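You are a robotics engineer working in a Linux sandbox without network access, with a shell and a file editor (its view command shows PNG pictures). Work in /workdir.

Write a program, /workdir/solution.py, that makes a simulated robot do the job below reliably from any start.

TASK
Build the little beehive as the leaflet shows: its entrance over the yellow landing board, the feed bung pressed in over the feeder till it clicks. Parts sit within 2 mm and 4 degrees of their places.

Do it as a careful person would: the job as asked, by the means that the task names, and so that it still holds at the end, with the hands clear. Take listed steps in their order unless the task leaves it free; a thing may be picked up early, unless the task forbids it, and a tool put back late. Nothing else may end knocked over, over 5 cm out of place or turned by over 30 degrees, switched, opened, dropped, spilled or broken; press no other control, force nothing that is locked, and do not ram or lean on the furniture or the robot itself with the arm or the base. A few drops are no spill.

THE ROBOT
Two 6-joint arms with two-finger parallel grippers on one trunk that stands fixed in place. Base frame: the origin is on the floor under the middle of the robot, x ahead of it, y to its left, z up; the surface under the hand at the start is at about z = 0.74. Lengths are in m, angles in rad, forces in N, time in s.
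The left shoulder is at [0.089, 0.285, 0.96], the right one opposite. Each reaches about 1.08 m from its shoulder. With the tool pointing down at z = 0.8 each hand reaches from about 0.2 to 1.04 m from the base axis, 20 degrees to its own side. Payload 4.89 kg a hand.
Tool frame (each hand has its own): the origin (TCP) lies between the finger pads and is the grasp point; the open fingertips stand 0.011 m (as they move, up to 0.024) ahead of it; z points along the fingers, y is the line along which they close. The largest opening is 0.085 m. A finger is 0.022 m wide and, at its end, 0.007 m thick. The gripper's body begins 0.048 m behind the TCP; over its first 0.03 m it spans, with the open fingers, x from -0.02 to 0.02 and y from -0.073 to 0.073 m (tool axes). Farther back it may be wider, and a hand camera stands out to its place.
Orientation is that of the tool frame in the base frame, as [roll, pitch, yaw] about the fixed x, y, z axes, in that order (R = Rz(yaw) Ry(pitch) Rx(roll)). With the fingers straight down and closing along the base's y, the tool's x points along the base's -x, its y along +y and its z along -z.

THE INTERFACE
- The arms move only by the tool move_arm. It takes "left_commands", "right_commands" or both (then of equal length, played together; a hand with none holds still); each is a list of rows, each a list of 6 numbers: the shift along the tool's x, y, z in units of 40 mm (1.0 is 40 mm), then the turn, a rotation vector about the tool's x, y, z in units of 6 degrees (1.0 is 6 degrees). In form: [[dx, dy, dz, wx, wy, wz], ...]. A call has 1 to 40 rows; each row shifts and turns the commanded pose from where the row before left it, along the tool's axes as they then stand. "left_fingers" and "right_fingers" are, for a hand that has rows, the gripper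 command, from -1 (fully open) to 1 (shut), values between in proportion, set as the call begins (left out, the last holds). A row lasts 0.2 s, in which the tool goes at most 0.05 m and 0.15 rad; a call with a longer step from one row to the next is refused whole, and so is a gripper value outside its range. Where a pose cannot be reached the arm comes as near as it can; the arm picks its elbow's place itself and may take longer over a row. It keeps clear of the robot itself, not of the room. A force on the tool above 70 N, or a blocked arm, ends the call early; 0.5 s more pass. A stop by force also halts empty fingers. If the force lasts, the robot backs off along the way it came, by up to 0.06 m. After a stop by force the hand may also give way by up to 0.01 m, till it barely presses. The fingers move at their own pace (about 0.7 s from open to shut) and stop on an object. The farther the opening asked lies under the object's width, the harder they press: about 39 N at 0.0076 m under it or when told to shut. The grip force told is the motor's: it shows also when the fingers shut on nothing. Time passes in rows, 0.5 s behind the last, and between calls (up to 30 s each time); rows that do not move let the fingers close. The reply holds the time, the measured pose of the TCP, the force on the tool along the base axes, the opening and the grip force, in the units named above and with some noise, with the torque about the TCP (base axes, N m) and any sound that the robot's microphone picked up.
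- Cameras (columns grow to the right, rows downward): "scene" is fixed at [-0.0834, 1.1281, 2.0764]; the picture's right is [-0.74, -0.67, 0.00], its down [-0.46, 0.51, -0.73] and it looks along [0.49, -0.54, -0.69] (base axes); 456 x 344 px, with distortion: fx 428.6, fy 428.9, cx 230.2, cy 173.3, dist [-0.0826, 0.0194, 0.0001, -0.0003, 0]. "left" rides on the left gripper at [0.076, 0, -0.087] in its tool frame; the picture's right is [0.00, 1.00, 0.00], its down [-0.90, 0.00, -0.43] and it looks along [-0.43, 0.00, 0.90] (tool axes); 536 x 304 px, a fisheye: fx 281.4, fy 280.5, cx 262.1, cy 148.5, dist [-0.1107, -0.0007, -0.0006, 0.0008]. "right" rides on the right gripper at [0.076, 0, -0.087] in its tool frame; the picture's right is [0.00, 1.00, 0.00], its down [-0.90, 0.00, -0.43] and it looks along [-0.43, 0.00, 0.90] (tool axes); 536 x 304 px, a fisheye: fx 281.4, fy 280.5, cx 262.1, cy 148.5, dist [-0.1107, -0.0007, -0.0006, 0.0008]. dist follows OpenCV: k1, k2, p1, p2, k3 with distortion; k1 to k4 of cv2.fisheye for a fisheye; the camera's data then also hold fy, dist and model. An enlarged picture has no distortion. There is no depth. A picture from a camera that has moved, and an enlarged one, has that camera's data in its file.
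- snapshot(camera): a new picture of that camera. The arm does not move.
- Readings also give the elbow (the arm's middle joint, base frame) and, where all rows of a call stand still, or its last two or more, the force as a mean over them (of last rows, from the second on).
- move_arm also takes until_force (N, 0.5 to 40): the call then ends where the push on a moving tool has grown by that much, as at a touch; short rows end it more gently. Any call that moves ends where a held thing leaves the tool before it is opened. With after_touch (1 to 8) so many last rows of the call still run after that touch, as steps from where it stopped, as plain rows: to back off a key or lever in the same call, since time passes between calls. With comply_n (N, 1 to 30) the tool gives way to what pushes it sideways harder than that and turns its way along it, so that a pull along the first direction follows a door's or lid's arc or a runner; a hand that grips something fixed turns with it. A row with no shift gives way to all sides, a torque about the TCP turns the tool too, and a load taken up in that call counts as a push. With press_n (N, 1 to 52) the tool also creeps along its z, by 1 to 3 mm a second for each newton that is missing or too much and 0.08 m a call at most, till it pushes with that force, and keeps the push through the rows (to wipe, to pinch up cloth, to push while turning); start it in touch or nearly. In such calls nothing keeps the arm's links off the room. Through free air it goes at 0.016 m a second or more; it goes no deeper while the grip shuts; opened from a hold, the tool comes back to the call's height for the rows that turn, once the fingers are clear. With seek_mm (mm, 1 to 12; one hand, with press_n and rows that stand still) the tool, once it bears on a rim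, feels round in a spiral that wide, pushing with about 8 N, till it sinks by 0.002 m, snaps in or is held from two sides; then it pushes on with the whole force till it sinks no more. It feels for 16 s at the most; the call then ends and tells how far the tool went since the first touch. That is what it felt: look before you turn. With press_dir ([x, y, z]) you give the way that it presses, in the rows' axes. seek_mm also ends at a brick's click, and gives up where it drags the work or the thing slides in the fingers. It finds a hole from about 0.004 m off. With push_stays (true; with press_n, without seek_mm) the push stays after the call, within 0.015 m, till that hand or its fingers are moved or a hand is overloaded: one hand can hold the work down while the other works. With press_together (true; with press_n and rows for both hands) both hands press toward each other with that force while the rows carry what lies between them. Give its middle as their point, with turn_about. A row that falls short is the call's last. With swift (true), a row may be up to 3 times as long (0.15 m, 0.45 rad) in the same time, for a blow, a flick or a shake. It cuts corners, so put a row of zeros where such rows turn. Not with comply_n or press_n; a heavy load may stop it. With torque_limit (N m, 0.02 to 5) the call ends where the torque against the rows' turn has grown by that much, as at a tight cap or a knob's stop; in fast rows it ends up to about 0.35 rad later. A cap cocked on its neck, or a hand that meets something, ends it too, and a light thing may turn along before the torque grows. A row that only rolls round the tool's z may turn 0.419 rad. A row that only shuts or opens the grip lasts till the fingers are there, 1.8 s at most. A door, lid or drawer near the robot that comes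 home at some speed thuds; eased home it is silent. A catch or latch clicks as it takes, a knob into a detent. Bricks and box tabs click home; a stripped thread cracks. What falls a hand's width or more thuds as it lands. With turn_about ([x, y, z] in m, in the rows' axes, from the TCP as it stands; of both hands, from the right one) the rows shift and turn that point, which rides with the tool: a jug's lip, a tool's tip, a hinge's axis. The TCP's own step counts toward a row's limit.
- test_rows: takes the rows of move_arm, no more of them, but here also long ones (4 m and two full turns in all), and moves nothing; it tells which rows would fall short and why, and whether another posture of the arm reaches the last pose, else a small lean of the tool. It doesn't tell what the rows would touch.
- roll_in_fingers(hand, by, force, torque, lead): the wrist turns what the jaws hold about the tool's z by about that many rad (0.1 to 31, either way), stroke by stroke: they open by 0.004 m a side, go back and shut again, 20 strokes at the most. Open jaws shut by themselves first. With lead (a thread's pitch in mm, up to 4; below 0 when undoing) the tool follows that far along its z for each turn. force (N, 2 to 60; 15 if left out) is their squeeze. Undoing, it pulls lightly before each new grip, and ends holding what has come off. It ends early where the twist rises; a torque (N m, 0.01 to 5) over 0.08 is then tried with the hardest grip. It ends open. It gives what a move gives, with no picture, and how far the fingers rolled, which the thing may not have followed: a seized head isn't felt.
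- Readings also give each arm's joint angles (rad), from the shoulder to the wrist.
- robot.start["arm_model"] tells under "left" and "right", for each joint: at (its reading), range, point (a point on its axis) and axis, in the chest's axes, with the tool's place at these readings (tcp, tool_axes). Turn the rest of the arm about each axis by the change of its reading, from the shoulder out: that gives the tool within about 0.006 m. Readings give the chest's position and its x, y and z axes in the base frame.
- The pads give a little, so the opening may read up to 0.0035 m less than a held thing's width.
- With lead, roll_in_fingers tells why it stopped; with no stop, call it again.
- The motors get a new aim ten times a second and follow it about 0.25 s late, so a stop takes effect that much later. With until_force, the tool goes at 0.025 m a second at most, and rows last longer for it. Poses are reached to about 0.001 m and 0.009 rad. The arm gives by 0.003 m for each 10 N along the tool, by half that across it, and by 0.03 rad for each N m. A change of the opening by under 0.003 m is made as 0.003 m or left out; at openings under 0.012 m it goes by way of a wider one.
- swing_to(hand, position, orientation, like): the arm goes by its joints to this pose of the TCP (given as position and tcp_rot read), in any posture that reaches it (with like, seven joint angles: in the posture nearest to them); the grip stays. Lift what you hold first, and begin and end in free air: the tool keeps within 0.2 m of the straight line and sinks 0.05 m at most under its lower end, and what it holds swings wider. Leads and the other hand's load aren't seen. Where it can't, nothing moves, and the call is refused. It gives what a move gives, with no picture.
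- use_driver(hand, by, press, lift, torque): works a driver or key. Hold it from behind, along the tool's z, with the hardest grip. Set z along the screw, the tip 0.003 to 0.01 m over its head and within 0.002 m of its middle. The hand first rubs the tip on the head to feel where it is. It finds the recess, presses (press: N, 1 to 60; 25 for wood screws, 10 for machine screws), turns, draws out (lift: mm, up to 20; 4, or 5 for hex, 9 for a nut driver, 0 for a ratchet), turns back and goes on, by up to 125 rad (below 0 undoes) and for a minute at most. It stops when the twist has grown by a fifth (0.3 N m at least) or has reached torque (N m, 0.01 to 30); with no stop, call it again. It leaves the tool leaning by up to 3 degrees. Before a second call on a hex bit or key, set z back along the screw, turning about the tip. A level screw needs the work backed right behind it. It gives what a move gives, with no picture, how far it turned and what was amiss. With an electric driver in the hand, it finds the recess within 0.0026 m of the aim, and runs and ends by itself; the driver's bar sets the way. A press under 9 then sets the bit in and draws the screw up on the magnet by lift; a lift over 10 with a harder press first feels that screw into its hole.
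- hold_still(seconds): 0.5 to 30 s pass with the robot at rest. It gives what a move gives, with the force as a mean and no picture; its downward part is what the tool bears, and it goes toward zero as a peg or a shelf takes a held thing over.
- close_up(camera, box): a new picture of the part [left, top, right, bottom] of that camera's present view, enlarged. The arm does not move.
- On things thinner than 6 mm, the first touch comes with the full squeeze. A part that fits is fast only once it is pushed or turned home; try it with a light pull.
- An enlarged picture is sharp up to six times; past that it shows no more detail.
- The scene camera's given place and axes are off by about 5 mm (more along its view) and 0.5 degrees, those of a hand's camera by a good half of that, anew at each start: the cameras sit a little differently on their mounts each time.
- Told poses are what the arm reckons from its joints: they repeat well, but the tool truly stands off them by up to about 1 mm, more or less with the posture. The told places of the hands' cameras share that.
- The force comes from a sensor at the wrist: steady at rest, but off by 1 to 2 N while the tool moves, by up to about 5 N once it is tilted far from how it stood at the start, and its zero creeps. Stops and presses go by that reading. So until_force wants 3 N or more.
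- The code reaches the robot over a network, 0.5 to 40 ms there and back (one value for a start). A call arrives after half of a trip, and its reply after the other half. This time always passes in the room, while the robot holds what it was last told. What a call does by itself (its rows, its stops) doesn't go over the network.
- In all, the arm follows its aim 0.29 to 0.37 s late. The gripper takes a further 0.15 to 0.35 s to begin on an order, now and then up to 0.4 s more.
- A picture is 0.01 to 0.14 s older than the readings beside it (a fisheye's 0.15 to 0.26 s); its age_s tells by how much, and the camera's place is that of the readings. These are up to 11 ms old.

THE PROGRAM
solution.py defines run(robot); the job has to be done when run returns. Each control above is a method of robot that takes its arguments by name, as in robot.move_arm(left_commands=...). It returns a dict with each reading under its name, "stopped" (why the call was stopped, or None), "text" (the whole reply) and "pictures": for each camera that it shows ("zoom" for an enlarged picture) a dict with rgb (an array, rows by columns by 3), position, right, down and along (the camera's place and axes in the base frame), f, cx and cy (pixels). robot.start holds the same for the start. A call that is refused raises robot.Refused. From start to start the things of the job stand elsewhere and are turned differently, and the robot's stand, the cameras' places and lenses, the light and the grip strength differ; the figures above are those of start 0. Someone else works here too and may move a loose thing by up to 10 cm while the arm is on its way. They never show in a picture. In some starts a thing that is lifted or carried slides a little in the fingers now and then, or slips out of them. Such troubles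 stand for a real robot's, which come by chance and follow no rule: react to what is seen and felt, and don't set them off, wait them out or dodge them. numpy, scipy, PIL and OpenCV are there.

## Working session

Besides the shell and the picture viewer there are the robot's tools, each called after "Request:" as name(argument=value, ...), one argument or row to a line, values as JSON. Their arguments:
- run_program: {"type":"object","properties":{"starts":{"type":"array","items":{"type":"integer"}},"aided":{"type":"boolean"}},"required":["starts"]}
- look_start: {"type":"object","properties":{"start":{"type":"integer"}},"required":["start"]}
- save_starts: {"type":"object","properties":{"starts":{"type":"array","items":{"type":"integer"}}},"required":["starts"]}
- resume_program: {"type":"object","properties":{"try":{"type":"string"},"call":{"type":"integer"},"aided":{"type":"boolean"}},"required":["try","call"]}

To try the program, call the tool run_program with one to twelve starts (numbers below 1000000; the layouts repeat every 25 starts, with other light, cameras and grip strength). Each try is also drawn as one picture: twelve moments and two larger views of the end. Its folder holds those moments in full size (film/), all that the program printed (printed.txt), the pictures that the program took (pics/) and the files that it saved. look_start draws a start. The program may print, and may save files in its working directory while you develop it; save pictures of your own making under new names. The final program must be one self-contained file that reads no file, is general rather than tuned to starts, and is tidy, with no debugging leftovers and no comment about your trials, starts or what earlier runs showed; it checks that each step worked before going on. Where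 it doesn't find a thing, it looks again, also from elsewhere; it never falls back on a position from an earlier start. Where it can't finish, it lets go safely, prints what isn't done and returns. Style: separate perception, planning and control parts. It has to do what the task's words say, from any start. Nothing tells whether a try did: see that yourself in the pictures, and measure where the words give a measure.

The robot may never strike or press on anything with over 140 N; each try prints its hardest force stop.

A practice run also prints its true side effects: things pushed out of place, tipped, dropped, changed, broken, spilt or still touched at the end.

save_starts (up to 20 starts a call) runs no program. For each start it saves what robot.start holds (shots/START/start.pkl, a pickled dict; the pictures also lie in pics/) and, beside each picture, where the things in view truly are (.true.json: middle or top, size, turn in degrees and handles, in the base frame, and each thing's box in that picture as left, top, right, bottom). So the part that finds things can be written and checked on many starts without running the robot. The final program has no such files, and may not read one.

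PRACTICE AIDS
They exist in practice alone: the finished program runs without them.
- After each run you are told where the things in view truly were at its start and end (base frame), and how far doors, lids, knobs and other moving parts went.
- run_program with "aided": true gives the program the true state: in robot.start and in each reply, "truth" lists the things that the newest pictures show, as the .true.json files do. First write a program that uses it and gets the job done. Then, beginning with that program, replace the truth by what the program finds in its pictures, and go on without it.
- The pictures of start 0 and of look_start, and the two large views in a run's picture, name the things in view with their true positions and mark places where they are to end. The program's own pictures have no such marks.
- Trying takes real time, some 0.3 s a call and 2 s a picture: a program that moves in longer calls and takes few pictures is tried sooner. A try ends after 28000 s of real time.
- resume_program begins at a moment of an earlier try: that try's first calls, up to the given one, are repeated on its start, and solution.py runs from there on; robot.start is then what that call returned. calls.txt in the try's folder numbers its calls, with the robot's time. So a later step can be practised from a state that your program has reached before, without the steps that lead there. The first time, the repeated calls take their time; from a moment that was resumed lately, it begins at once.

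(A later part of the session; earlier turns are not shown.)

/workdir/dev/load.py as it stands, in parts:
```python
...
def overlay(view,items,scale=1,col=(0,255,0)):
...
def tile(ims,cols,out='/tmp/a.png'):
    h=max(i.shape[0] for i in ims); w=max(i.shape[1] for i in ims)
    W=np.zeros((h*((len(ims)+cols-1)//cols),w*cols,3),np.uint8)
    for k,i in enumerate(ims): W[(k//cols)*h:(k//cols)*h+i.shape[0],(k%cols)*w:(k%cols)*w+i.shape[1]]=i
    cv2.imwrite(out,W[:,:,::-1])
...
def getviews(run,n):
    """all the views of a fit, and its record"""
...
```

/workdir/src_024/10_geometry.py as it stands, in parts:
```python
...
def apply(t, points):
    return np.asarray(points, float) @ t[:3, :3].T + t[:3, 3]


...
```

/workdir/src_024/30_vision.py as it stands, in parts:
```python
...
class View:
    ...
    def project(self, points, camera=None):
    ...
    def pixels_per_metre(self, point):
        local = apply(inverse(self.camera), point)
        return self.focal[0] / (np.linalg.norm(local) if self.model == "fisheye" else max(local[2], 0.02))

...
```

Request:
run_program(
  starts=[53,54,55,56,59,60,76],
  aided=true,
)

```text
start 53: the program ran to its end; ended at 909 s after 489 calls; force stops 0; side effects: none; picture: runs/025_start53/film.png
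truly, at the start (base frame, m): hive floor middle [0.879, 0.017, 0.75], turned 86.0 degrees; mesh screen middle [0.7, -0.066, 0.749], turned 5.0 degrees; hive body middle [1.026, 0.308, 0.795], turned 175.0 degrees; entrance slide middle [0.769, 0.112, 0.745], turned 163.0 degrees; division board middle [0.719, 0.201, 0.796], turned -97.0 degrees; wax frame middle [0.737, 0.338, 0.788], turned -97.0 degrees; wax frame middle [0.731, 0.293, 0.788], turned -97.0 degrees; wax frame middle [0.725, 0.247, 0.788], turned -97.0 degrees; fondant feeder middle [0.66, 0.089, 0.788], turned -8.0 degrees; crown board middle [0.715, -0.286, 0.755], turned -91.0 degrees; cell plug middle [0.695, -0.499, 0.757], turned 74.0 degrees; hive roof middle [0.878, -0.249, 0.764], turned -92.0 degrees; feed bung middle [0.769, -0.504, 0.753], turned 114.0 degrees; bung block middle [0.695, -0.425, 0.752], turned -90.0 degrees; frame rack middle [0.731, 0.289, 0.751], turned -97.0 degrees
truly, at the end (base frame, m): hive floor middle [0.718, -0.06, 0.75], turned 0.0 degrees; mesh screen middle [0.691, -0.042, 0.763], turned -180.0 degrees; hive body middle [0.718, -0.047, 0.809], turned 0.0 degrees; entrance slide middle [0.668, -0.121, 0.791], turned 0.0 degrees; division board middle [0.755, -0.042, 0.808], turned -180.0 degrees; wax frame middle [0.657, -0.042, 0.817], turned 180.0 degrees; wax frame middle [0.692, -0.042, 0.817], turned -180.0 degrees; wax frame middle [0.729, -0.041, 0.817], turned 180.0 degrees; fondant feeder middle [0.784, -0.042, 0.808], turned 180.0 degrees; crown board middle [0.719, -0.041, 0.875], turned 0.0 degrees; cell plug middle [0.675, -0.041, 0.87], turned 74.0 degrees; hive roof middle [0.719, -0.041, 0.892], turned -180.0 degrees; feed bung middle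 [0.779, -0.041, 0.875], turned 113.0 degrees; bung block middle [0.695, -0.425, 0.752], turned -90.0 degrees; frame rack middle [0.731, 0.289, 0.751], turned -97.0 degrees
Trying again, as the feeder slipped out of the fingers
Trying again, as the fingers missed the mesh screen
Trying again, as the mesh screen has moved
The hive is built.

start 54: the program ran to its end; ended at 885 s after 473 calls; force stops 0; side effects: none; picture: runs/025_start54/film.png
truly, at the start (base frame, m): hive floor middle [0.888, 0.104, 0.75], turned 109.0 degrees; mesh screen middle [0.657, 0.024, 0.749], turned -169.0 degrees; hive body middle [0.874, 0.337, 0.795], turned 5.0 degrees; entrance slide middle [0.702, 0.533, 0.755], turned 142.0 degrees; division board middle [0.695, 0.325, 0.796], turned -89.0 degrees; wax frame middle [0.693, 0.463, 0.788], turned -89.0 degrees; wax frame middle [0.694, 0.417, 0.788], turned -89.0 degrees; wax frame middle [0.694, 0.371, 0.788], turned -89.0 degrees; fondant feeder middle [0.688, 0.125, 0.788], turned -65.0 degrees; crown board middle [0.703, -0.15, 0.755], turned -88.0 degrees; cell plug middle [0.593, -0.178, 0.757], turned 129.0 degrees; hive roof middle [0.877, -0.147, 0.764], turned -92.0 degrees; feed bung middle [0.808, -0.315, 0.753], turned -146.0 degrees; frame rack middle [0.694, 0.413, 0.751], turned -89.0 degrees; bung block middle [0.695, -0.325, 0.752], turned -90.0 degrees
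truly, at the end (base frame, m): hive floor middle [0.699, 0.098, 0.75], turned 90.0 degrees; hive body middle [0.686, 0.098, 0.809], turned 90.0 degrees; entrance slide middle [0.76, 0.048, 0.791], turned 90.0 degrees; division board middle [0.681, 0.135, 0.808], turned -90.0 degrees; wax frame middle [0.681, 0.036, 0.817], turned -90.0 degrees; wax frame middle [0.681, 0.072, 0.817], turned -90.0 degrees; wax frame middle [0.681, 0.108, 0.817], turned -90.0 degrees; fondant feeder middle [0.681, 0.164, 0.808], turned 90.0 degrees; crown board middle [0.68, 0.099, 0.875], turned 90.0 degrees; cell plug middle [0.68, 0.054, 0.87], turned 129.0 degrees; hive roof middle [0.68, 0.099, 0.892], turned -90.0 degrees; feed bung middle [0.68, 0.159, 0.875], turned -146.0 degrees; bung block middle [0.695, -0.325, 0.752], turned -90.0 degrees; frame rack middle [0.694, 0.413, 0.751], turned -89.0 degrees
Trying again, as there is no way to move the entrance slide
Trying again, as the fingers met something on their way to the crown board
Trying again, as the crown board has moved
The hive is built.

start 55: the program ran to its end; ended at 779 s after 436 calls; force stops 0; side effects: none; picture: runs/025_start55/film.png
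truly, at the start (base frame, m): hive floor middle [0.858, -0.071, 0.75], turned 117.0 degrees; mesh screen middle [0.67, -0.135, 0.749], turned -95.0 degrees; hive body middle [0.914, 0.177, 0.795], turned -160.0 degrees; entrance slide middle [0.975, 0.337, 0.745], turned -137.0 degrees; division board middle [0.722, 0.194, 0.796], turned -87.0 degrees; wax frame middle [0.714, 0.331, 0.788], turned -87.0 degrees; wax frame middle [0.717, 0.285, 0.788], turned -87.0 degrees; wax frame middle [0.719, 0.239, 0.788], turned -87.0 degrees; fondant feeder middle [0.666, 0.098, 0.788], turned 52.0 degrees; crown board middle [0.69, -0.315, 0.755], turned -90.0 degrees; cell plug middle [0.715, -0.579, 0.757], turned 120.0 degrees; hive roof middle [0.897, -0.351, 0.764], turned -67.0 degrees; feed bung middle [0.61, -0.447, 0.753], turned -160.0 degrees; frame rack middle [0.717, 0.281, 0.751], turned -87.0 degrees; bung block middle [0.695, -0.475, 0.752], turned -90.0 degrees
truly, at the end (base frame, m): hive floor middle [0.698, 0.039, 0.75], turned 90.0 degrees; mesh screen middle [0.679, 0.013, 0.763], turned -90.0 degrees; hive body middle [0.685, 0.04, 0.809], turned 90.0 degrees; division board middle [0.68, 0.076, 0.808], turned -90.0 degrees; wax frame middle [0.679, -0.022, 0.817], turned -90.0 degrees; wax frame middle [0.679, 0.014, 0.817], turned -90.0 degrees; wax frame middle [0.679, 0.049, 0.817], turned -91.0 degrees; fondant feeder middle [0.678, 0.104, 0.808], turned -90.0 degrees; crown board middle [0.679, 0.04, 0.875], turned 90.0 degrees; cell plug middle [0.68, -0.005, 0.87], turned 119.0 degrees; hive roof middle [0.679, 0.04, 0.892], turned -90.0 degrees; feed bung middle [0.68, 0.1, 0.875], turned -160.0 degrees; bung block middle [0.695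, -0.475, 0.752], turned -90.0 degrees; frame rack middle [0.717, 0.281, 0.751], turned -87.0 degrees
Trying again, as the feeder slipped out of the fingers
The hive is built.

start 56: the program ran to its end; ended at 830 s after 462 calls; force stops 0; side effects: none; picture: runs/025_start56/film.png
truly, at the start (base frame, m): hive floor middle [1.017, 0.03, 0.75], turned 7.0 degrees; mesh screen middle [0.748, -0.051, 0.749], turned -26.0 degrees; hive body middle [0.919, 0.257, 0.795], turned -106.0 degrees; entrance slide middle [0.773, 0.468, 0.745], turned 96.0 degrees; division board middle [0.735, 0.182, 0.796], turned -90.0 degrees; wax frame middle [0.735, 0.32, 0.788], turned -90.0 degrees; wax frame middle [0.735, 0.274, 0.788], turned -90.0 degrees; wax frame middle [0.735, 0.228, 0.788], turned -90.0 degrees; fondant feeder middle [0.73, 0.076, 0.788], turned 160.0 degrees; crown board middle [0.74, -0.241, 0.755], turned -98.0 degrees; cell plug middle [0.759, -0.49, 0.757], turned 112.0 degrees; hive roof middle [0.951, -0.296, 0.764], turned 81.0 degrees; feed bung middle [0.927, -0.132, 0.753], turned -88.0 degrees; bung block middle [0.745, -0.425, 0.752], turned -90.0 degrees; frame rack middle [0.735, 0.27, 0.751], turned -90.0 degrees
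truly, at the end (base frame, m): hive floor middle [0.781, -0.019, 0.75], turned -1.0 degrees; mesh screen middle [0.755, 0.0, 0.763], turned 179.0 degrees; hive body middle [0.782, -0.005, 0.809], turned -1.0 degrees; entrance slide middle [0.731, -0.078, 0.791], turned -1.0 degrees; division board middle [0.819, 0.001, 0.808], turned -1.0 degrees; wax frame middle [0.72, 0.002, 0.817], turned 0.0 degrees; wax frame middle [0.756, 0.001, 0.817], turned 0.0 degrees; wax frame middle [0.792, 0.001, 0.817], turned -1.0 degrees; fondant feeder middle [0.848, 0.0, 0.808], turned -1.0 degrees; crown board middle [0.783, 0.0, 0.875], turned -1.0 degrees; cell plug middle [0.739, 0.0, 0.87], turned 112.0 degrees; hive roof middle [0.783, 0.001, 0.892], turned -1.0 degrees; feed bung middle [0.843, 0.0, 0.875], turned -88.0 degrees; bung block middle [0.745, -0.425, 0.752], turned -90.0 degrees; frame rack middle [0.735, 0.27, 0.751], turned -90.0 degrees
The hive is built.

start 59: the program ran to its end; ended at 1011 s after 574 calls; force stops 0; side effects: none; picture: runs/025_start59/film.png
truly, at the start (base frame, m): hive floor middle [0.908, 0.074, 0.75], turned 15.0 degrees; mesh screen middle [0.689, -0.038, 0.749], turned 72.0 degrees; hive body middle [0.948, 0.325, 0.795], turned 141.0 degrees; entrance slide middle [0.757, 0.537, 0.745], turned -123.0 degrees; division board middle [0.689, 0.244, 0.796], turned -112.0 degrees; wax frame middle [0.741, 0.372, 0.788], turned -112.0 degrees; wax frame middle [0.724, 0.329, 0.788], turned -112.0 degrees; wax frame middle [0.706, 0.287, 0.788], turned -112.0 degrees; fondant feeder middle [0.658, 0.096, 0.788], turned 23.0 degrees; crown board middle [0.673, -0.226, 0.755], turned -85.0 degrees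; cell plug middle [0.808, -0.429, 0.757], turned 60.0 degrees; hive roof middle [0.896, -0.227, 0.764], turned 86.0 degrees; feed bung middle [0.709, -0.462, 0.753], turned -94.0 degrees; frame rack middle [0.722, 0.326, 0.751], turned -112.0 degrees; bung block middle [0.695, -0.375, 0.752], turned -90.0 degrees
truly, at the end (base frame, m): hive floor middle [0.722, 0.002, 0.75], turned -1.0 degrees; mesh screen middle [0.696, 0.021, 0.763], turned -1.0 degrees; hive body middle [0.723, 0.015, 0.809], turned -1.0 degrees; entrance slide middle [0.671, -0.058, 0.791], turned -1.0 degrees; division board middle [0.76, 0.019, 0.808], turned 179.0 degrees; wax frame middle [0.661, 0.021, 0.817], turned 179.0 degrees; wax frame middle [0.697, 0.02, 0.817], turned 179.0 degrees; wax frame middle [0.733, 0.02, 0.817], turned 179.0 degrees; fondant feeder middle [0.789, 0.019, 0.808], turned -1.0 degrees; crown board middle [0.723, 0.02, 0.875], turned -1.0 degrees; cell plug middle [0.764, -0.306, 0.75], turned 45.0 degrees; hive roof middle [0.896, -0.227, 0.764], turned 86.0 degrees; feed bung middle [0.783, 0.019, 0.875], turned -95.0 degrees; bung block middle [0.695, -0.375, 0.752], turned -90.0 degrees; frame rack middle [0.722, 0.326, 0.751], turned -112.0 degrees
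Trying again, as the fingers missed the cell plug
Trying again, as the cell plug is not where it was
Trying again, as the fingers met something on their way to the cell plug
Trying again, as the cell plug has moved
Trying again, as the cell plug doesn't go in
Trying again, as there is no clear path for the right hand
Trying again, as there is no clear path for the right hand
Trying again, as there is no clear path for the right hand
Trying again, as there is no clear path for the right hand
Trying again, as there is no clear path for the right hand
Trying again, as there is no clear path for the right hand
Trying again, as there is no clear path for the right hand
Giving up, as there is no clear path for the right hand. Not done: fitting the cell plug, fitting the roof

start 60: the program ran to its end; ended at 842 s after 454 calls; force stops 0; side effects: none; picture: runs/025_start60/film.png
truly, at the start (base frame, m): hive floor middle [0.964, 0.115, 0.75], turned -24.0 degrees; mesh screen middle [0.777, 0.013, 0.749], turned -97.0 degrees; hive body middle [0.976, 0.396, 0.795], turned 113.0 degrees; entrance slide middle [0.774, 0.578, 0.745], turned -111.0 degrees; division board middle [0.76, 0.254, 0.796], turned -83.0 degrees; wax frame middle [0.744, 0.391, 0.788], turned -83.0 degrees; wax frame middle [0.749, 0.345, 0.788], turned -83.0 degrees; wax frame middle [0.755, 0.3, 0.788], turned -83.0 degrees; fondant feeder middle [0.689, 0.147, 0.788], turned 46.0 degrees; crown board middle [0.754, -0.155, 0.755], turned -91.0 degrees; cell plug middle [0.784, -0.396, 0.757], turned 107.0 degrees; hive roof middle [0.924, -0.156, 0.764], turned -87.0 degrees; feed bung middle [0.841, -0.318, 0.753], turned -114.0 degrees; bung block middle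 [0.745, -0.325, 0.752], turned -90.0 degrees; frame rack middle [0.75, 0.341, 0.751], turned -83.0 degrees
truly, at the end (base frame, m): hive floor middle [0.74, 0.06, 0.75], turned 90.0 degrees; mesh screen middle [0.721, 0.034, 0.763], turned -90.0 degrees; hive body middle [0.726, 0.06, 0.809], turned 90.0 degrees; division board middle [0.722, 0.097, 0.808], turned -90.0 degrees; wax frame middle [0.721, -0.002, 0.817], turned -90.0 degrees; wax frame middle [0.72, 0.034, 0.817], turned -90.0 degrees; wax frame middle [0.721, 0.07, 0.817], turned -90.0 degrees; fondant feeder middle [0.721, 0.126, 0.808], turned 90.0 degrees; crown board middle [0.72, 0.061, 0.875], turned 90.0 degrees; cell plug middle [0.72, 0.017, 0.87], turned 107.0 degrees; hive roof middle [0.72, 0.061, 0.892], turned -91.0 degrees; feed bung middle [0.721, 0.121, 0.875], turned -115.0 degrees; bung block middle [0.745, -0.325, 0.752], turned -90.0 degrees; frame rack middle [0.75, 0.341, 0.751], turned -83.0 degrees
Trying again, as the entrance slide needs another grip
The hive is built.

start 76: the program ran to its end; ended at 852 s after 469 calls; force stops 0; side effects: none; picture: runs/025_start76/film.png
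truly, at the start (base frame, m): hive floor middle [0.883, 0.086, 0.75], turned 180.0 degrees; mesh screen middle [0.709, -0.02, 0.749], turned 8.0 degrees; hive body middle [0.954, 0.357, 0.795], turned -34.0 degrees; entrance slide middle [0.747, 0.551, 0.745], turned 7.0 degrees; division board middle [0.739, 0.229, 0.796], turned -86.0 degrees; wax frame middle [0.731, 0.367, 0.788], turned -86.0 degrees; wax frame middle [0.734, 0.321, 0.788], turned -86.0 degrees; wax frame middle [0.736, 0.275, 0.788], turned -86.0 degrees; fondant feeder middle [0.723, 0.084, 0.788], turned -12.0 degrees; crown board middle [0.72, -0.193, 0.755], turned -90.0 degrees; cell plug middle [0.691, -0.333, 0.757], turned 173.0 degrees; hive roof middle [0.923, -0.208, 0.764], turned -95.0 degrees; feed bung middle [0.684, -0.425, 0.753], turned 81.0 degrees; frame rack middle [0.734, 0.317, 0.751], turned -86.0 degrees; bung block middle [0.745, -0.375, 0.752], turned -90.0 degrees
truly, at the end (base frame, m): hive floor middle [0.762, 0.02, 0.75], turned 0.0 degrees; mesh screen middle [0.735, 0.04, 0.763], turned 0.0 degrees; hive body middle [0.762, 0.034, 0.809], turned 0.0 degrees; entrance slide middle [0.712, -0.04, 0.791], turned -1.0 degrees; division board middle [0.799, 0.04, 0.808], turned 0.0 degrees; wax frame middle [0.7, 0.039, 0.817], turned -1.0 degrees; wax frame middle [0.736, 0.04, 0.817], turned 0.0 degrees; wax frame middle [0.772, 0.038, 0.817], turned 0.0 degrees; fondant feeder middle [0.828, 0.04, 0.808], turned 180.0 degrees; crown board middle [0.762, 0.039, 0.875], turned 0.0 degrees; cell plug middle [0.718, 0.04, 0.87], turned 173.0 degrees; hive roof middle [0.763, 0.04, 0.892], turned 180.0 degrees; feed bung middle [0.822, 0.039, 0.875], turned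 79.0 degrees; frame rack middle [0.734, 0.317, 0.751], turned -86.0 degrees; bung block middle [0.745, -0.375, 0.752], turned -90.0 degrees
Trying again, as the feeder slipped out of the fingers
The hive is built.
```

```bash
cd /workdir; cp -r src src_025; sed -n '/STEP cell plug/,$p' runs/025_start59/log.txt | cut -c1-150
```

```text
STEP cell plug right tilt 0 cost 1.2 t=682.9
  #64 update cell plug q0.53 d[-0.   0.2  0. ] r[-0. -0. -0.] | err[ 0.5 -1.   0.4] yaw 0.0 tilt 0
MISHAP the fingers missed the cell plug 710.7
STEP cell plug right tilt 0 cost 1.2 t=710.7
  #65 update cell plug q0.05 d[-26.1  99.2   0.1] r[ 0.  0. -0.] | err[ 12.5 -10.8   7.5] yaw 6.0 tilt 69
MISHAP the cell plug is not where it was 724.7
  fallen cell plug heights [0] [0.04 0.05 0.1  0.1  0.33 0.33]
  #66 fallen h0 tilt 70 cell plug q0.33 d[-38.7 109.3  -7.3] r[69.  16.8 23.2] | err[-0.1 -0.7  0.1] yaw 2.9 tilt 69
STEP cell plug left tilt 0 cost 1.5 t=748.7
  #67 update cell plug q0.36 d[-0.1  0.2  0.3] r[-4.3 -2.2 -1.5] | err[-0.2 -0.5  0.4] yaw 1.3 tilt 69
  #68 held 0.16 0.38+ 0.38 cell plug q0.38 d[-1.1 -1.3  1.4] r[ 0.   4.1 -0.1] | err[-1.6  0.6  1.2] yaw 5.4 tilt 69
  #69 held 0.38+ 0.38 0.39 cell plug q0.38 d[ 0.1  0.  -0.1] r[-0.  0. -0.] | err[-0.9 -0.2  0.1] yaw -12.3 tilt 45
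  #70 taker cell plug q0.81 d[-0.5 -0.2 -0.5] r[ 0.1  0.3 -0.3] | err[-0.2  0.4  0.2] yaw -12.6 tilt 45
MISHAP the fingers met something on their way to the cell plug 810.7
  #71 held 0.32 0.38+ 0.39 cell plug q0.38 d[-0.6 -0.3  1.5] r[ 0.   2.6 -0.1] | err[-2.5  0.4  2.6] yaw 2.4 tilt 65
STEP cell plug right tilt 30 cost 4.0 t=830.0
  #72 update cell plug q0.16 d[-0.9  1.4 -2.2] r[-8.  -3.8 11.4] | err[-4.1  2.9 -2.8] yaw 11.6 tilt 91
MISHAP the cell plug has moved 839.6
STEP cell plug right tilt 30 cost 4.6 t=839.6
  #73 update cell plug q0.15 d[ 2.2  0.8 -5.7] r[-5.2 -4.  -9.5] | err[-1.9  3.7 -8.4] yaw 2.0 tilt 91
  #74 held 0.06 0.10 0.18+ cell plug q0.18 d[ 0.2  1.2 -7.7] r[ -1.1 -16.1   0.5] | err[1.6 0.4 1.8] yaw 1.4 tilt 91
  #75 held 0.14 0.16 0.22+ cell plug q0.22 d[ 2.1 -0.2 -7. ] r[-0.1 -7.  -0. ] | err[ 3.8 -0.2 -4.8] yaw 2.4 tilt 57
  #76 update crown board q0.51 d[-0.1  1.1  0.1] r[ 0.  -0.   0.5] | err[0.3 0.4 0.4] yaw 0.7 tilt 0
  lowered: over 16.0 of 19, off [ 0.7 -0.6] F [ 0.1 -0.7  0.5]
  #77 held 0.22+ 0.22 0.18 cell plug q0.22 d[-0.2 -0.2  0.2] r[ 0.  0. -0.] | err[ 3.5 -0.2 -4.6] yaw 8.5 tilt 66
  #78 update crown board q0.58 d[ 0.2 -0.2  0. ] r[ 0. -0. -0.] | err[0.4 0.2 0.5] yaw 0.6 tilt 0
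  lowered: over 15.5 of 19, off [-0.3 -0.5] F [-0.8 -0.5 -0.1]
  #79 held 0.20+ 0.19 0.17 cell plug q0.20 d[-0.2 -0.1  0. ] r[-0.  0. -0.] | err[ 3.3  0.  -4.4] yaw 10.5 tilt 68
  #80 update crown board q0.57 d[-0.1 -0.1  0.1] r[ 0.  -0.  -0.1] | err[0.3 0.1 0.5] yaw 0.6 tilt 0
  lowered: over 15.2 of 19, off [-0.4 -1.5] F [-0.3  0.1  1.5]
  #81 held 0.20+ 0.18 0.17 cell plug q0.20 d[-0.3 -0.2  0.1] r[ 0.  -0.1  0.1] | err[ 3.7 -0.8 -4.3] yaw 10.4 tilt 68
  #82 update crown board q0.59 d[-0.   0.1  0. ] r[ 0. -0.  0.] | err[0.3 0.2 0.6] yaw 0.6 tilt 0
  lowered: over 14.3 of 19, off [0.5 0.8] F [-1.3 -0.7  2. ]
  #83 held 0.23+ 0.20 0.20 cell plug q0.23 d[-0.2  0.1  0.1] r[-0.2  0.   0. ] | err[ 2.8 -0.  -3.8] yaw 12.5 tilt 71
  #84 update crown board q0.57 d[0.  0.1 0.1] r[ 0.  -0.   0.1] | err[0.3 0.3 0.6] yaw 0.6 tilt 0
  lowered: over 14.3 of 19, off [ 0.7 -1.3] F [-0.2 -0.4  1.7]
  #85 held 0.21+ 0.18 0.19 cell plug q0.21 d[-0.3  0.  -0.1] r[ 0.2 -0.1  0.1] | err[ 3.  -0.7 -4.5] yaw 12.4 tilt 71
  #86 update crown board q0.59 d[ 0.1 -0.   0. ] r[ 0.  -0.  -0.1] | err[0.4 0.3 0.6] yaw 0.6 tilt 0
  lowered: over 14.4 of 19, off [-1.6  0.6] F [-0.3 -0.5  1.5]
  #87 held 0.21+ 0.22 0.20 cell plug q0.21 d[-0.   0.2 -0.2] r[0.2 0.1 0. ] | err[ 3.2  0.1 -4.2] yaw 12.4 tilt 71
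  #88 update crown board q0.56 d[-0.1 -0.2  0. ] r[ 0. -0.  0.] | err[0.3 0.1 0.7] yaw 0.6 tilt 0
  lowered: over 14.3 of 19, off [ 0.2 -2.3] F [-0.5 -0.6  1.7]
  #89 held 0.23+ 0.21 0.20 cell plug q0.23 d[-0.2  0.1  0. ] r[0.2 0.  0. ] | err[ 2.8 -0.5 -4.1] yaw 11.4 tilt 71
  #90 update crown board q0.57 d[0.1 0.  0. ] r[ 0.  -0.   0.1] | err[0.5 0.2 0.7] yaw 0.6 tilt 0
  lowered: over 13.9 of 19, off [-0.9  2.6] F [-1.  -0.3  1.8]
  #91 held 0.21+ 0.19 0.19 cell plug q0.21 d[ 0.1 -0.   0. ] r[ 0.4 -0.2  0.1] | err[ 3.  -0.1 -3.7] yaw 11.3 tilt 71
  #92 update crown board q0.59 d[0.  0.1 0. ] r[ 0.  -0.  -0.1] | err[0.5 0.3 0.7] yaw 0.6 tilt 0
  lowered: over 14.1 of 19, off [-2.5 -0.7] F [-0.5 -0.3  1.2]
  #93 held 0.21+ 0.19 0.19 cell plug q0.21 d[-0.1 -0.1  0. ] r[ 0.1  0.  -0. ] | err[ 3.5 -0.4 -4.5] yaw 11.2 tilt 71
  #94 update crown board q0.59 d[ 0.2 -0.1  0. ] r[ 0. -0.  0.] | err[0.6 0.3 0.8] yaw 0.6 tilt 0
  lowered: over 14.2 of 19, off [2.2 0.4] F [-0.4  0.1  1.5]
MISHAP the cell plug doesn't go in 965.4
  #95 held 0.16+ 0.18 0.20 cell plug q0.16 d[ 0.4 -0.8 -0.2] r[-0.5 -0.1 -0. ] | err[ 3.3 -0.3 -4.7] yaw -2.4 tilt 121
MISHAP there is no clear path for the right hand 982.5
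MISHAP there is no clear path for the right hand 986.8
MISHAP there is no clear path for the right hand 991.0
MISHAP there is no clear path for the right hand 995.0
MISHAP there is no clear path for the right hand 999.0
MISHAP there is no clear path for the right hand 1003.0
MISHAP there is no clear path for the right hand 1006.9
```

```bash
cd /workdir; for s in 53 54 55 60 76; do echo == $s; grep -n -B2 -A4 MISHAP runs/025_start$s/log.txt | cut -c1-140; done
```

```text
== 53
16-  #3 grasped feeder q0.11 d[0.3 0.2 0.1] r[-0.  -0.   0.5] | err[ 0.3 -0.8  0.3] yaw 0.4 tilt 0
17-    bias [ 0.8 -0.  -1.7] [ 0.3 -0.  -0. ]
18:MISHAP the feeder slipped out of the fingers 106.4
19-  fallen feeder heights [0] [0.06 0.06 0.08 0.27 0.28]
20-  #4 fallen h-0 tilt 0 feeder q0.28 d[  -0.5   -0.4 -134.5] r[-0.  -0.  -0.2] | err[ 0.  -0.2 -0.1] yaw 0.2 tilt 0
21-shift feeder left to [0.87  0.375] cost 2.0
22-  #5 update feeder q0.21 d[ 0.2  0.1 -0.1] r[-0.   0.   0.3] | err[ 0.3 -0.2 -0.3] yaw 0.5 tilt 0
--
36-STEP mesh screen right tilt 0 cost 0.8 t=254.4
37-  #14 update mesh screen q0.42 d[ 0.  -0.1  0.1] r[ 0.  -0.  -0.1] | err[0.  0.9 0.1] yaw -0.1 tilt 0
38:MISHAP the fingers missed the mesh screen 276.8
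39-STEP mesh screen right tilt 0 cost 0.8 t=276.8
40-  #15 update mesh screen q0.26 d[ 37.9 -87.6  -0.1] r[ 0.  0. -0.] | err[0.9 0.3 0.1] yaw -0.1 tilt 0
41:MISHAP the mesh screen has moved 283.0
42-STEP mesh screen right tilt 0 cost 0.8 t=283.0
43-  #16 update mesh screen q0.35 d[-0.2 -1.   0.1] r[-0.  -0.  -0.1] | err[ 0.7 -0.6  0.1] yaw -0.2 tilt 0
44-  #17 grasped mesh screen q0.48 d[-0.2 -0.3 -0. ] r[-0.   0.  -0.1] | err[-0.8  0.4 -0.2] yaw -0.1 tilt 0
45-    bias [-0.5 -0.   1.7] [ 0.1 -0.1  0. ]
== 54
42-  lowered: over -0.1 of 6, off [ 0.5 -0.4] F [-0.5  0.3 -2.9]
43-  #19 inspect body q0.40 d[ 0.8 -0.6 -0.1] r[0.  0.  0.1] | err[ 0.7 -0.3 -0.2] yaw 0.1 tilt 0
44:MISHAP there is no way to move the entrance slide 262.4
45-  fallen entrance slide heights [0] [0.07 0.07 0.09 0.17 0.2  0.43]
46-  #20 fallen h-1 tilt 95 entrance slide q0.43 d[-2.2 -3.2  7.1] r[-27.5  14.4  -2.3] | err[ 0.2  0.1 -0.2] yaw -0.0 tilt 95
47-STEP entrance slide right tilt 0 cost 1.9 t=287.1
48-  #21 update entrance slide q0.62 d[0.2 0.2 0.5] r[ 0.6 -1.4  0.3] | err[0.4 0.2 0.2] yaw 0.2 tilt 95
--
97-  #53 update body q0.36 d[-0.7 -2.  -0. ] r[-0.   0.   0.2] | err[-0.2 -0.3 -0.2] yaw 0.3 tilt 0
98-  #54 update crown board q0.43 d[-0.7  0.3 -0.2] r[ 0.  -0.   0.1] | err[-0.1  0.1 -0.3] yaw 0.2 tilt 0
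99:MISHAP the fingers met something on their way to the crown board 623.5
100-STEP crown board left tilt 0 cost 0.7 t=623.5
101-  #55 update body q0.38 d[-0.  -0.2 -0.1] r[-0.   0.  -0.1] | err[-0.2 -0.5 -0.2] yaw 0.2 tilt 0
102-  #56 update crown board q0.42 d[-2.8 30.2  0.1] r[-0.   0.  -0.1] | err[ 0.1  0.3 -0.1] yaw 0.1 tilt 0
103:MISHAP the crown board has moved 647.5
104-STEP crown board right tilt 0 cost 0.8 t=647.5
105-  #57 update body q0.32 d[ 0.4  0.4 -0.2] r[-0.   0.  -0.1] | err[ 0.2 -0.1 -0.4] yaw 0.1 tilt 0
106-  #58 update crown board q0.55 d[ 0.4 -0.5 -0.1] r[ 0.   0.  -0.1] | err[ 0.5 -0.2 -0.3] yaw 0.0 tilt 0
107-  #59 grasped crown board q0.63 d[ 0.1  1.4 -0. ] r[-0.2 -0.  -0.1] | err[-0.4  0.2  0.2] yaw 0.1 tilt 0
== 55
15-  #2 grasped feeder q0.26 d[-0.   0.3  0.1] r[ 0.1 -0.   0.2] | err[ 0.1 -0.1  0.3] yaw 0.3 tilt 0
16-    bias [ 0.7  0.1 -1.5] [0.1 0.2 0. ]
17:MISHAP the feeder slipped out of the fingers 75.5
18-  fallen feeder heights [0] [0.07 0.07 0.09 0.24 0.25]
19-  #3 fallen h-0 tilt 0 feeder q0.25 d[ -0.    0.2 -24.4] r[0.  0.1 0.1] | err[-0.1  0.1 -0.2] yaw 0.4 tilt 0
20-shift feeder left to [0.845 0.35 ] cost 0.2
21-  #4 update feeder q0.41 d[-0.2 -0.1 -0.1] r[ 0. -0.  0.] | err[-0.4 -0.  -0.3] yaw 0.4 tilt 0
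== 60
45-STEP entrance slide right tilt 0 cost 2.3 t=285.2
46-  #21 update entrance slide q0.50 d[ 0.2  0.1 -1.1] r[-0.5 -1.9 -0.6] | err[ 0.1 -0.  -0.9] yaw -0.7 tilt 73
47:MISHAP the entrance slide needs another grip 304.4
48-STEP entrance slide right tilt 0 cost 2.3 t=304.4
49-  #22 update entrance slide q0.58 d[0.2 0.  1.5] r[0.1 0.3 0.4] | err[ 0.3 -0.   0.5] yaw -0.3 tilt 73
50-  #23 held 0.38 0.43+ 0.44 entrance slide q0.43 d[-1.7 -0.  -0.4] r[0.2 0.2 0.1] | err[-1.5 -0.2  0.1] yaw -0.3 tilt 73
51-  #24 held 0.46+ 0.45 0.46 entrance slide q0.46 d[ 0.3 -0.1  0.8] r[-0.1  0.1 -0. ] | err[-1.9  0.1 -0.3] yaw 0.1 tilt 36
== 76
65-    bias [ 0.2  0.7 -1.8] [-0.1  0.1  0.9]
66-  SOUND 'thud' 457.9
67:MISHAP the feeder slipped out of the fingers 459.5
68-  fallen feeder heights [0.    0.088] [0.01 0.02 0.03 0.11 0.27]
69-  #35 fallen h-0 tilt 0 feeder q0.27 d[   6.4  106.1 -130.3] r[-0.1 -0.1  5.6] | err[ 0.2  0.2 -0.3] yaw 0.3 tilt 0
70-STEP feeder left tilt 10 cost 0.4 t=480.4
71-  #36 update feeder q0.43 d[-0.7 -0.3 -0.2] r[-0.  -0.  -0.3] | err[-0.6 -0.1 -0.5] yaw 0.0 tilt 0
```

```bash
cd /workdir/dev; export OMP_NUM_THREADS=1; cat > v2.py <<'E'
from load import *
ims=[]
for n in map(int,sys.argv[2:]):
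    vs,kind,before,after,d=getviews(sys.argv[1],n)
    v=vs[0]; v.hidden=v.hidden[:1]; im=overlay(v,[(kind.shape,after)],1)
    if v.model=='fisheye':
        c=v.project(apply(after,kind.shape.centre)).astype(int); r=int(max(50,1.4*kind.shape.radius*v.pixels_per_metre(after[:3,3])))
        im=overlay(v,[(kind.shape,after)],3); im=im[max(0,3*(c[1]-r)):3*(c[1]+r),max(0,3*(c[0]-r)):3*(c[0]+r)]
    k=380/max(im.shape[:2]); im=cv2.resize(im,None,fx=k,fy=k,interpolation=cv2.INTER_AREA); cv2.putText(im,str(n),(4,16),0,0.6,(255,255,255),2); ims.append(im)
tile(ims,4)
E
python3 v2.py 025_start59 65 67 68 69 70 71 72 73 74 75 77 95; awk '$0 ~ /^ *(80[0-9]|81[0-9]|82[0-9]|83[0-9])/' ../runs/025_start59/moves.txt | cut -c1-200 | head -30; tail -3 ../runs/025_start59/moves.txt
```

```text
804.8 left 11 {'left_fingers': 0.2094117647058823} [0.6589, 0.0688, 1.0095] F [-3.4, 0.0, -1.8] [-0.21, -0.3, 0.39] w 0.0336 0.1  
806.9 left 1 {} [0.659, 0.0511, 0.9913] F [-3.2, 0.4, -1.1] [-0.18, -0.29, 0.38] w 0.0336 0.0  
809.6 left 12 {'until_force': 6} [0.6586, 0.0283, 0.9683] F [-3.5, 0.2, -1.2] [-0.19, -0.3, 0.39] w 0.0336 0.6 stopped in row 11 (left hand): the force on the tool changed by as much as was asked (han
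810.7 left 2 {} [0.6589, 0.071, 1.0113] F [-3.0, 0.0, -1.8] [-0.19, -0.26, 0.35] w 0.0336 0.0  
813.8 left 11 {} [0.4803, 0.3609, 1.0815] F [0.6, -0.5, 0.3] [0.09, 0.04, 0.03] w 0.0336 0.1  
821.1 right 31 {} [0.7661, -0.323, 0.7973] F [-1.2, -0.8, -0.1] [0.13, -0.18, 0.11] w 0.0216 42.8  
823.5 right 2 {} [0.7694, -0.3176, 0.7928] F [-1.5, -1.0, -0.5] [0.12, -0.23, 0.13] w 0.0216 42.6  
825.9 right 10 {'until_force': 3.0} [0.7694, -0.3175, 0.7728] F [-1.1, -0.5, 0.4] [0.1, -0.18, 0.12] w 0.0216 43.1 stopped in row 9 (right hand): the force on the tool changed by as much as was asked;
827.4 right 2 {'right_fingers': 0.2094117647058823} [0.7694, -0.3175, 0.7728] F [-1.3, -0.5, -0.2] [0.07, -0.19, 0.12] w 0.034 0.0  
828.9 right 4 {} [0.7625, -0.3037, 0.798] F [-1.6, -1.0, -0.8] [0.12, -0.27, 0.12] w 0.034 0.1  
830.0 right 2 {} [0.7516, -0.28, 0.8412] F [-0.7, -1.5, -0.4] [0.19, -0.14, 0.09] w 0.034 0.0  
835.5 right 13 {'right_fingers': 0.2094117647058823} [0.8849, -0.3503, 0.8433] F [1.1, -0.3, 1.2] [-0.01, 0.11, 0.08] w 0.034 0.0  
838.6 right 5 {'right_fingers': 0.2094117647058823} [0.8034, -0.3884, 0.8437] F [1.6, -0.2, 0.8] [0.01, 0.2, 0.13] w 0.034 0.0  
1003.0 right 9 {'until_force': 6} [0.6283, -0.3907, 1.0052] F [1.2, -0.6, 1.5] [-0.01, 0.07, 0.06] w 0.0332 0.0  
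1006.9 right 9 {'until_force': 6} [0.5986, -0.3923, 1.0354] F [1.2, -0.4, 0.4] [0.07, 0.14, 0.08] w 0.0332 0.0  
1011.1 right 9 {'until_force': 6} [0.569, -0.3943, 1.0649] F [1.1, -0.5, 0.7] [0.05, 0.11, 0.06] w 0.0332 0.1  
```

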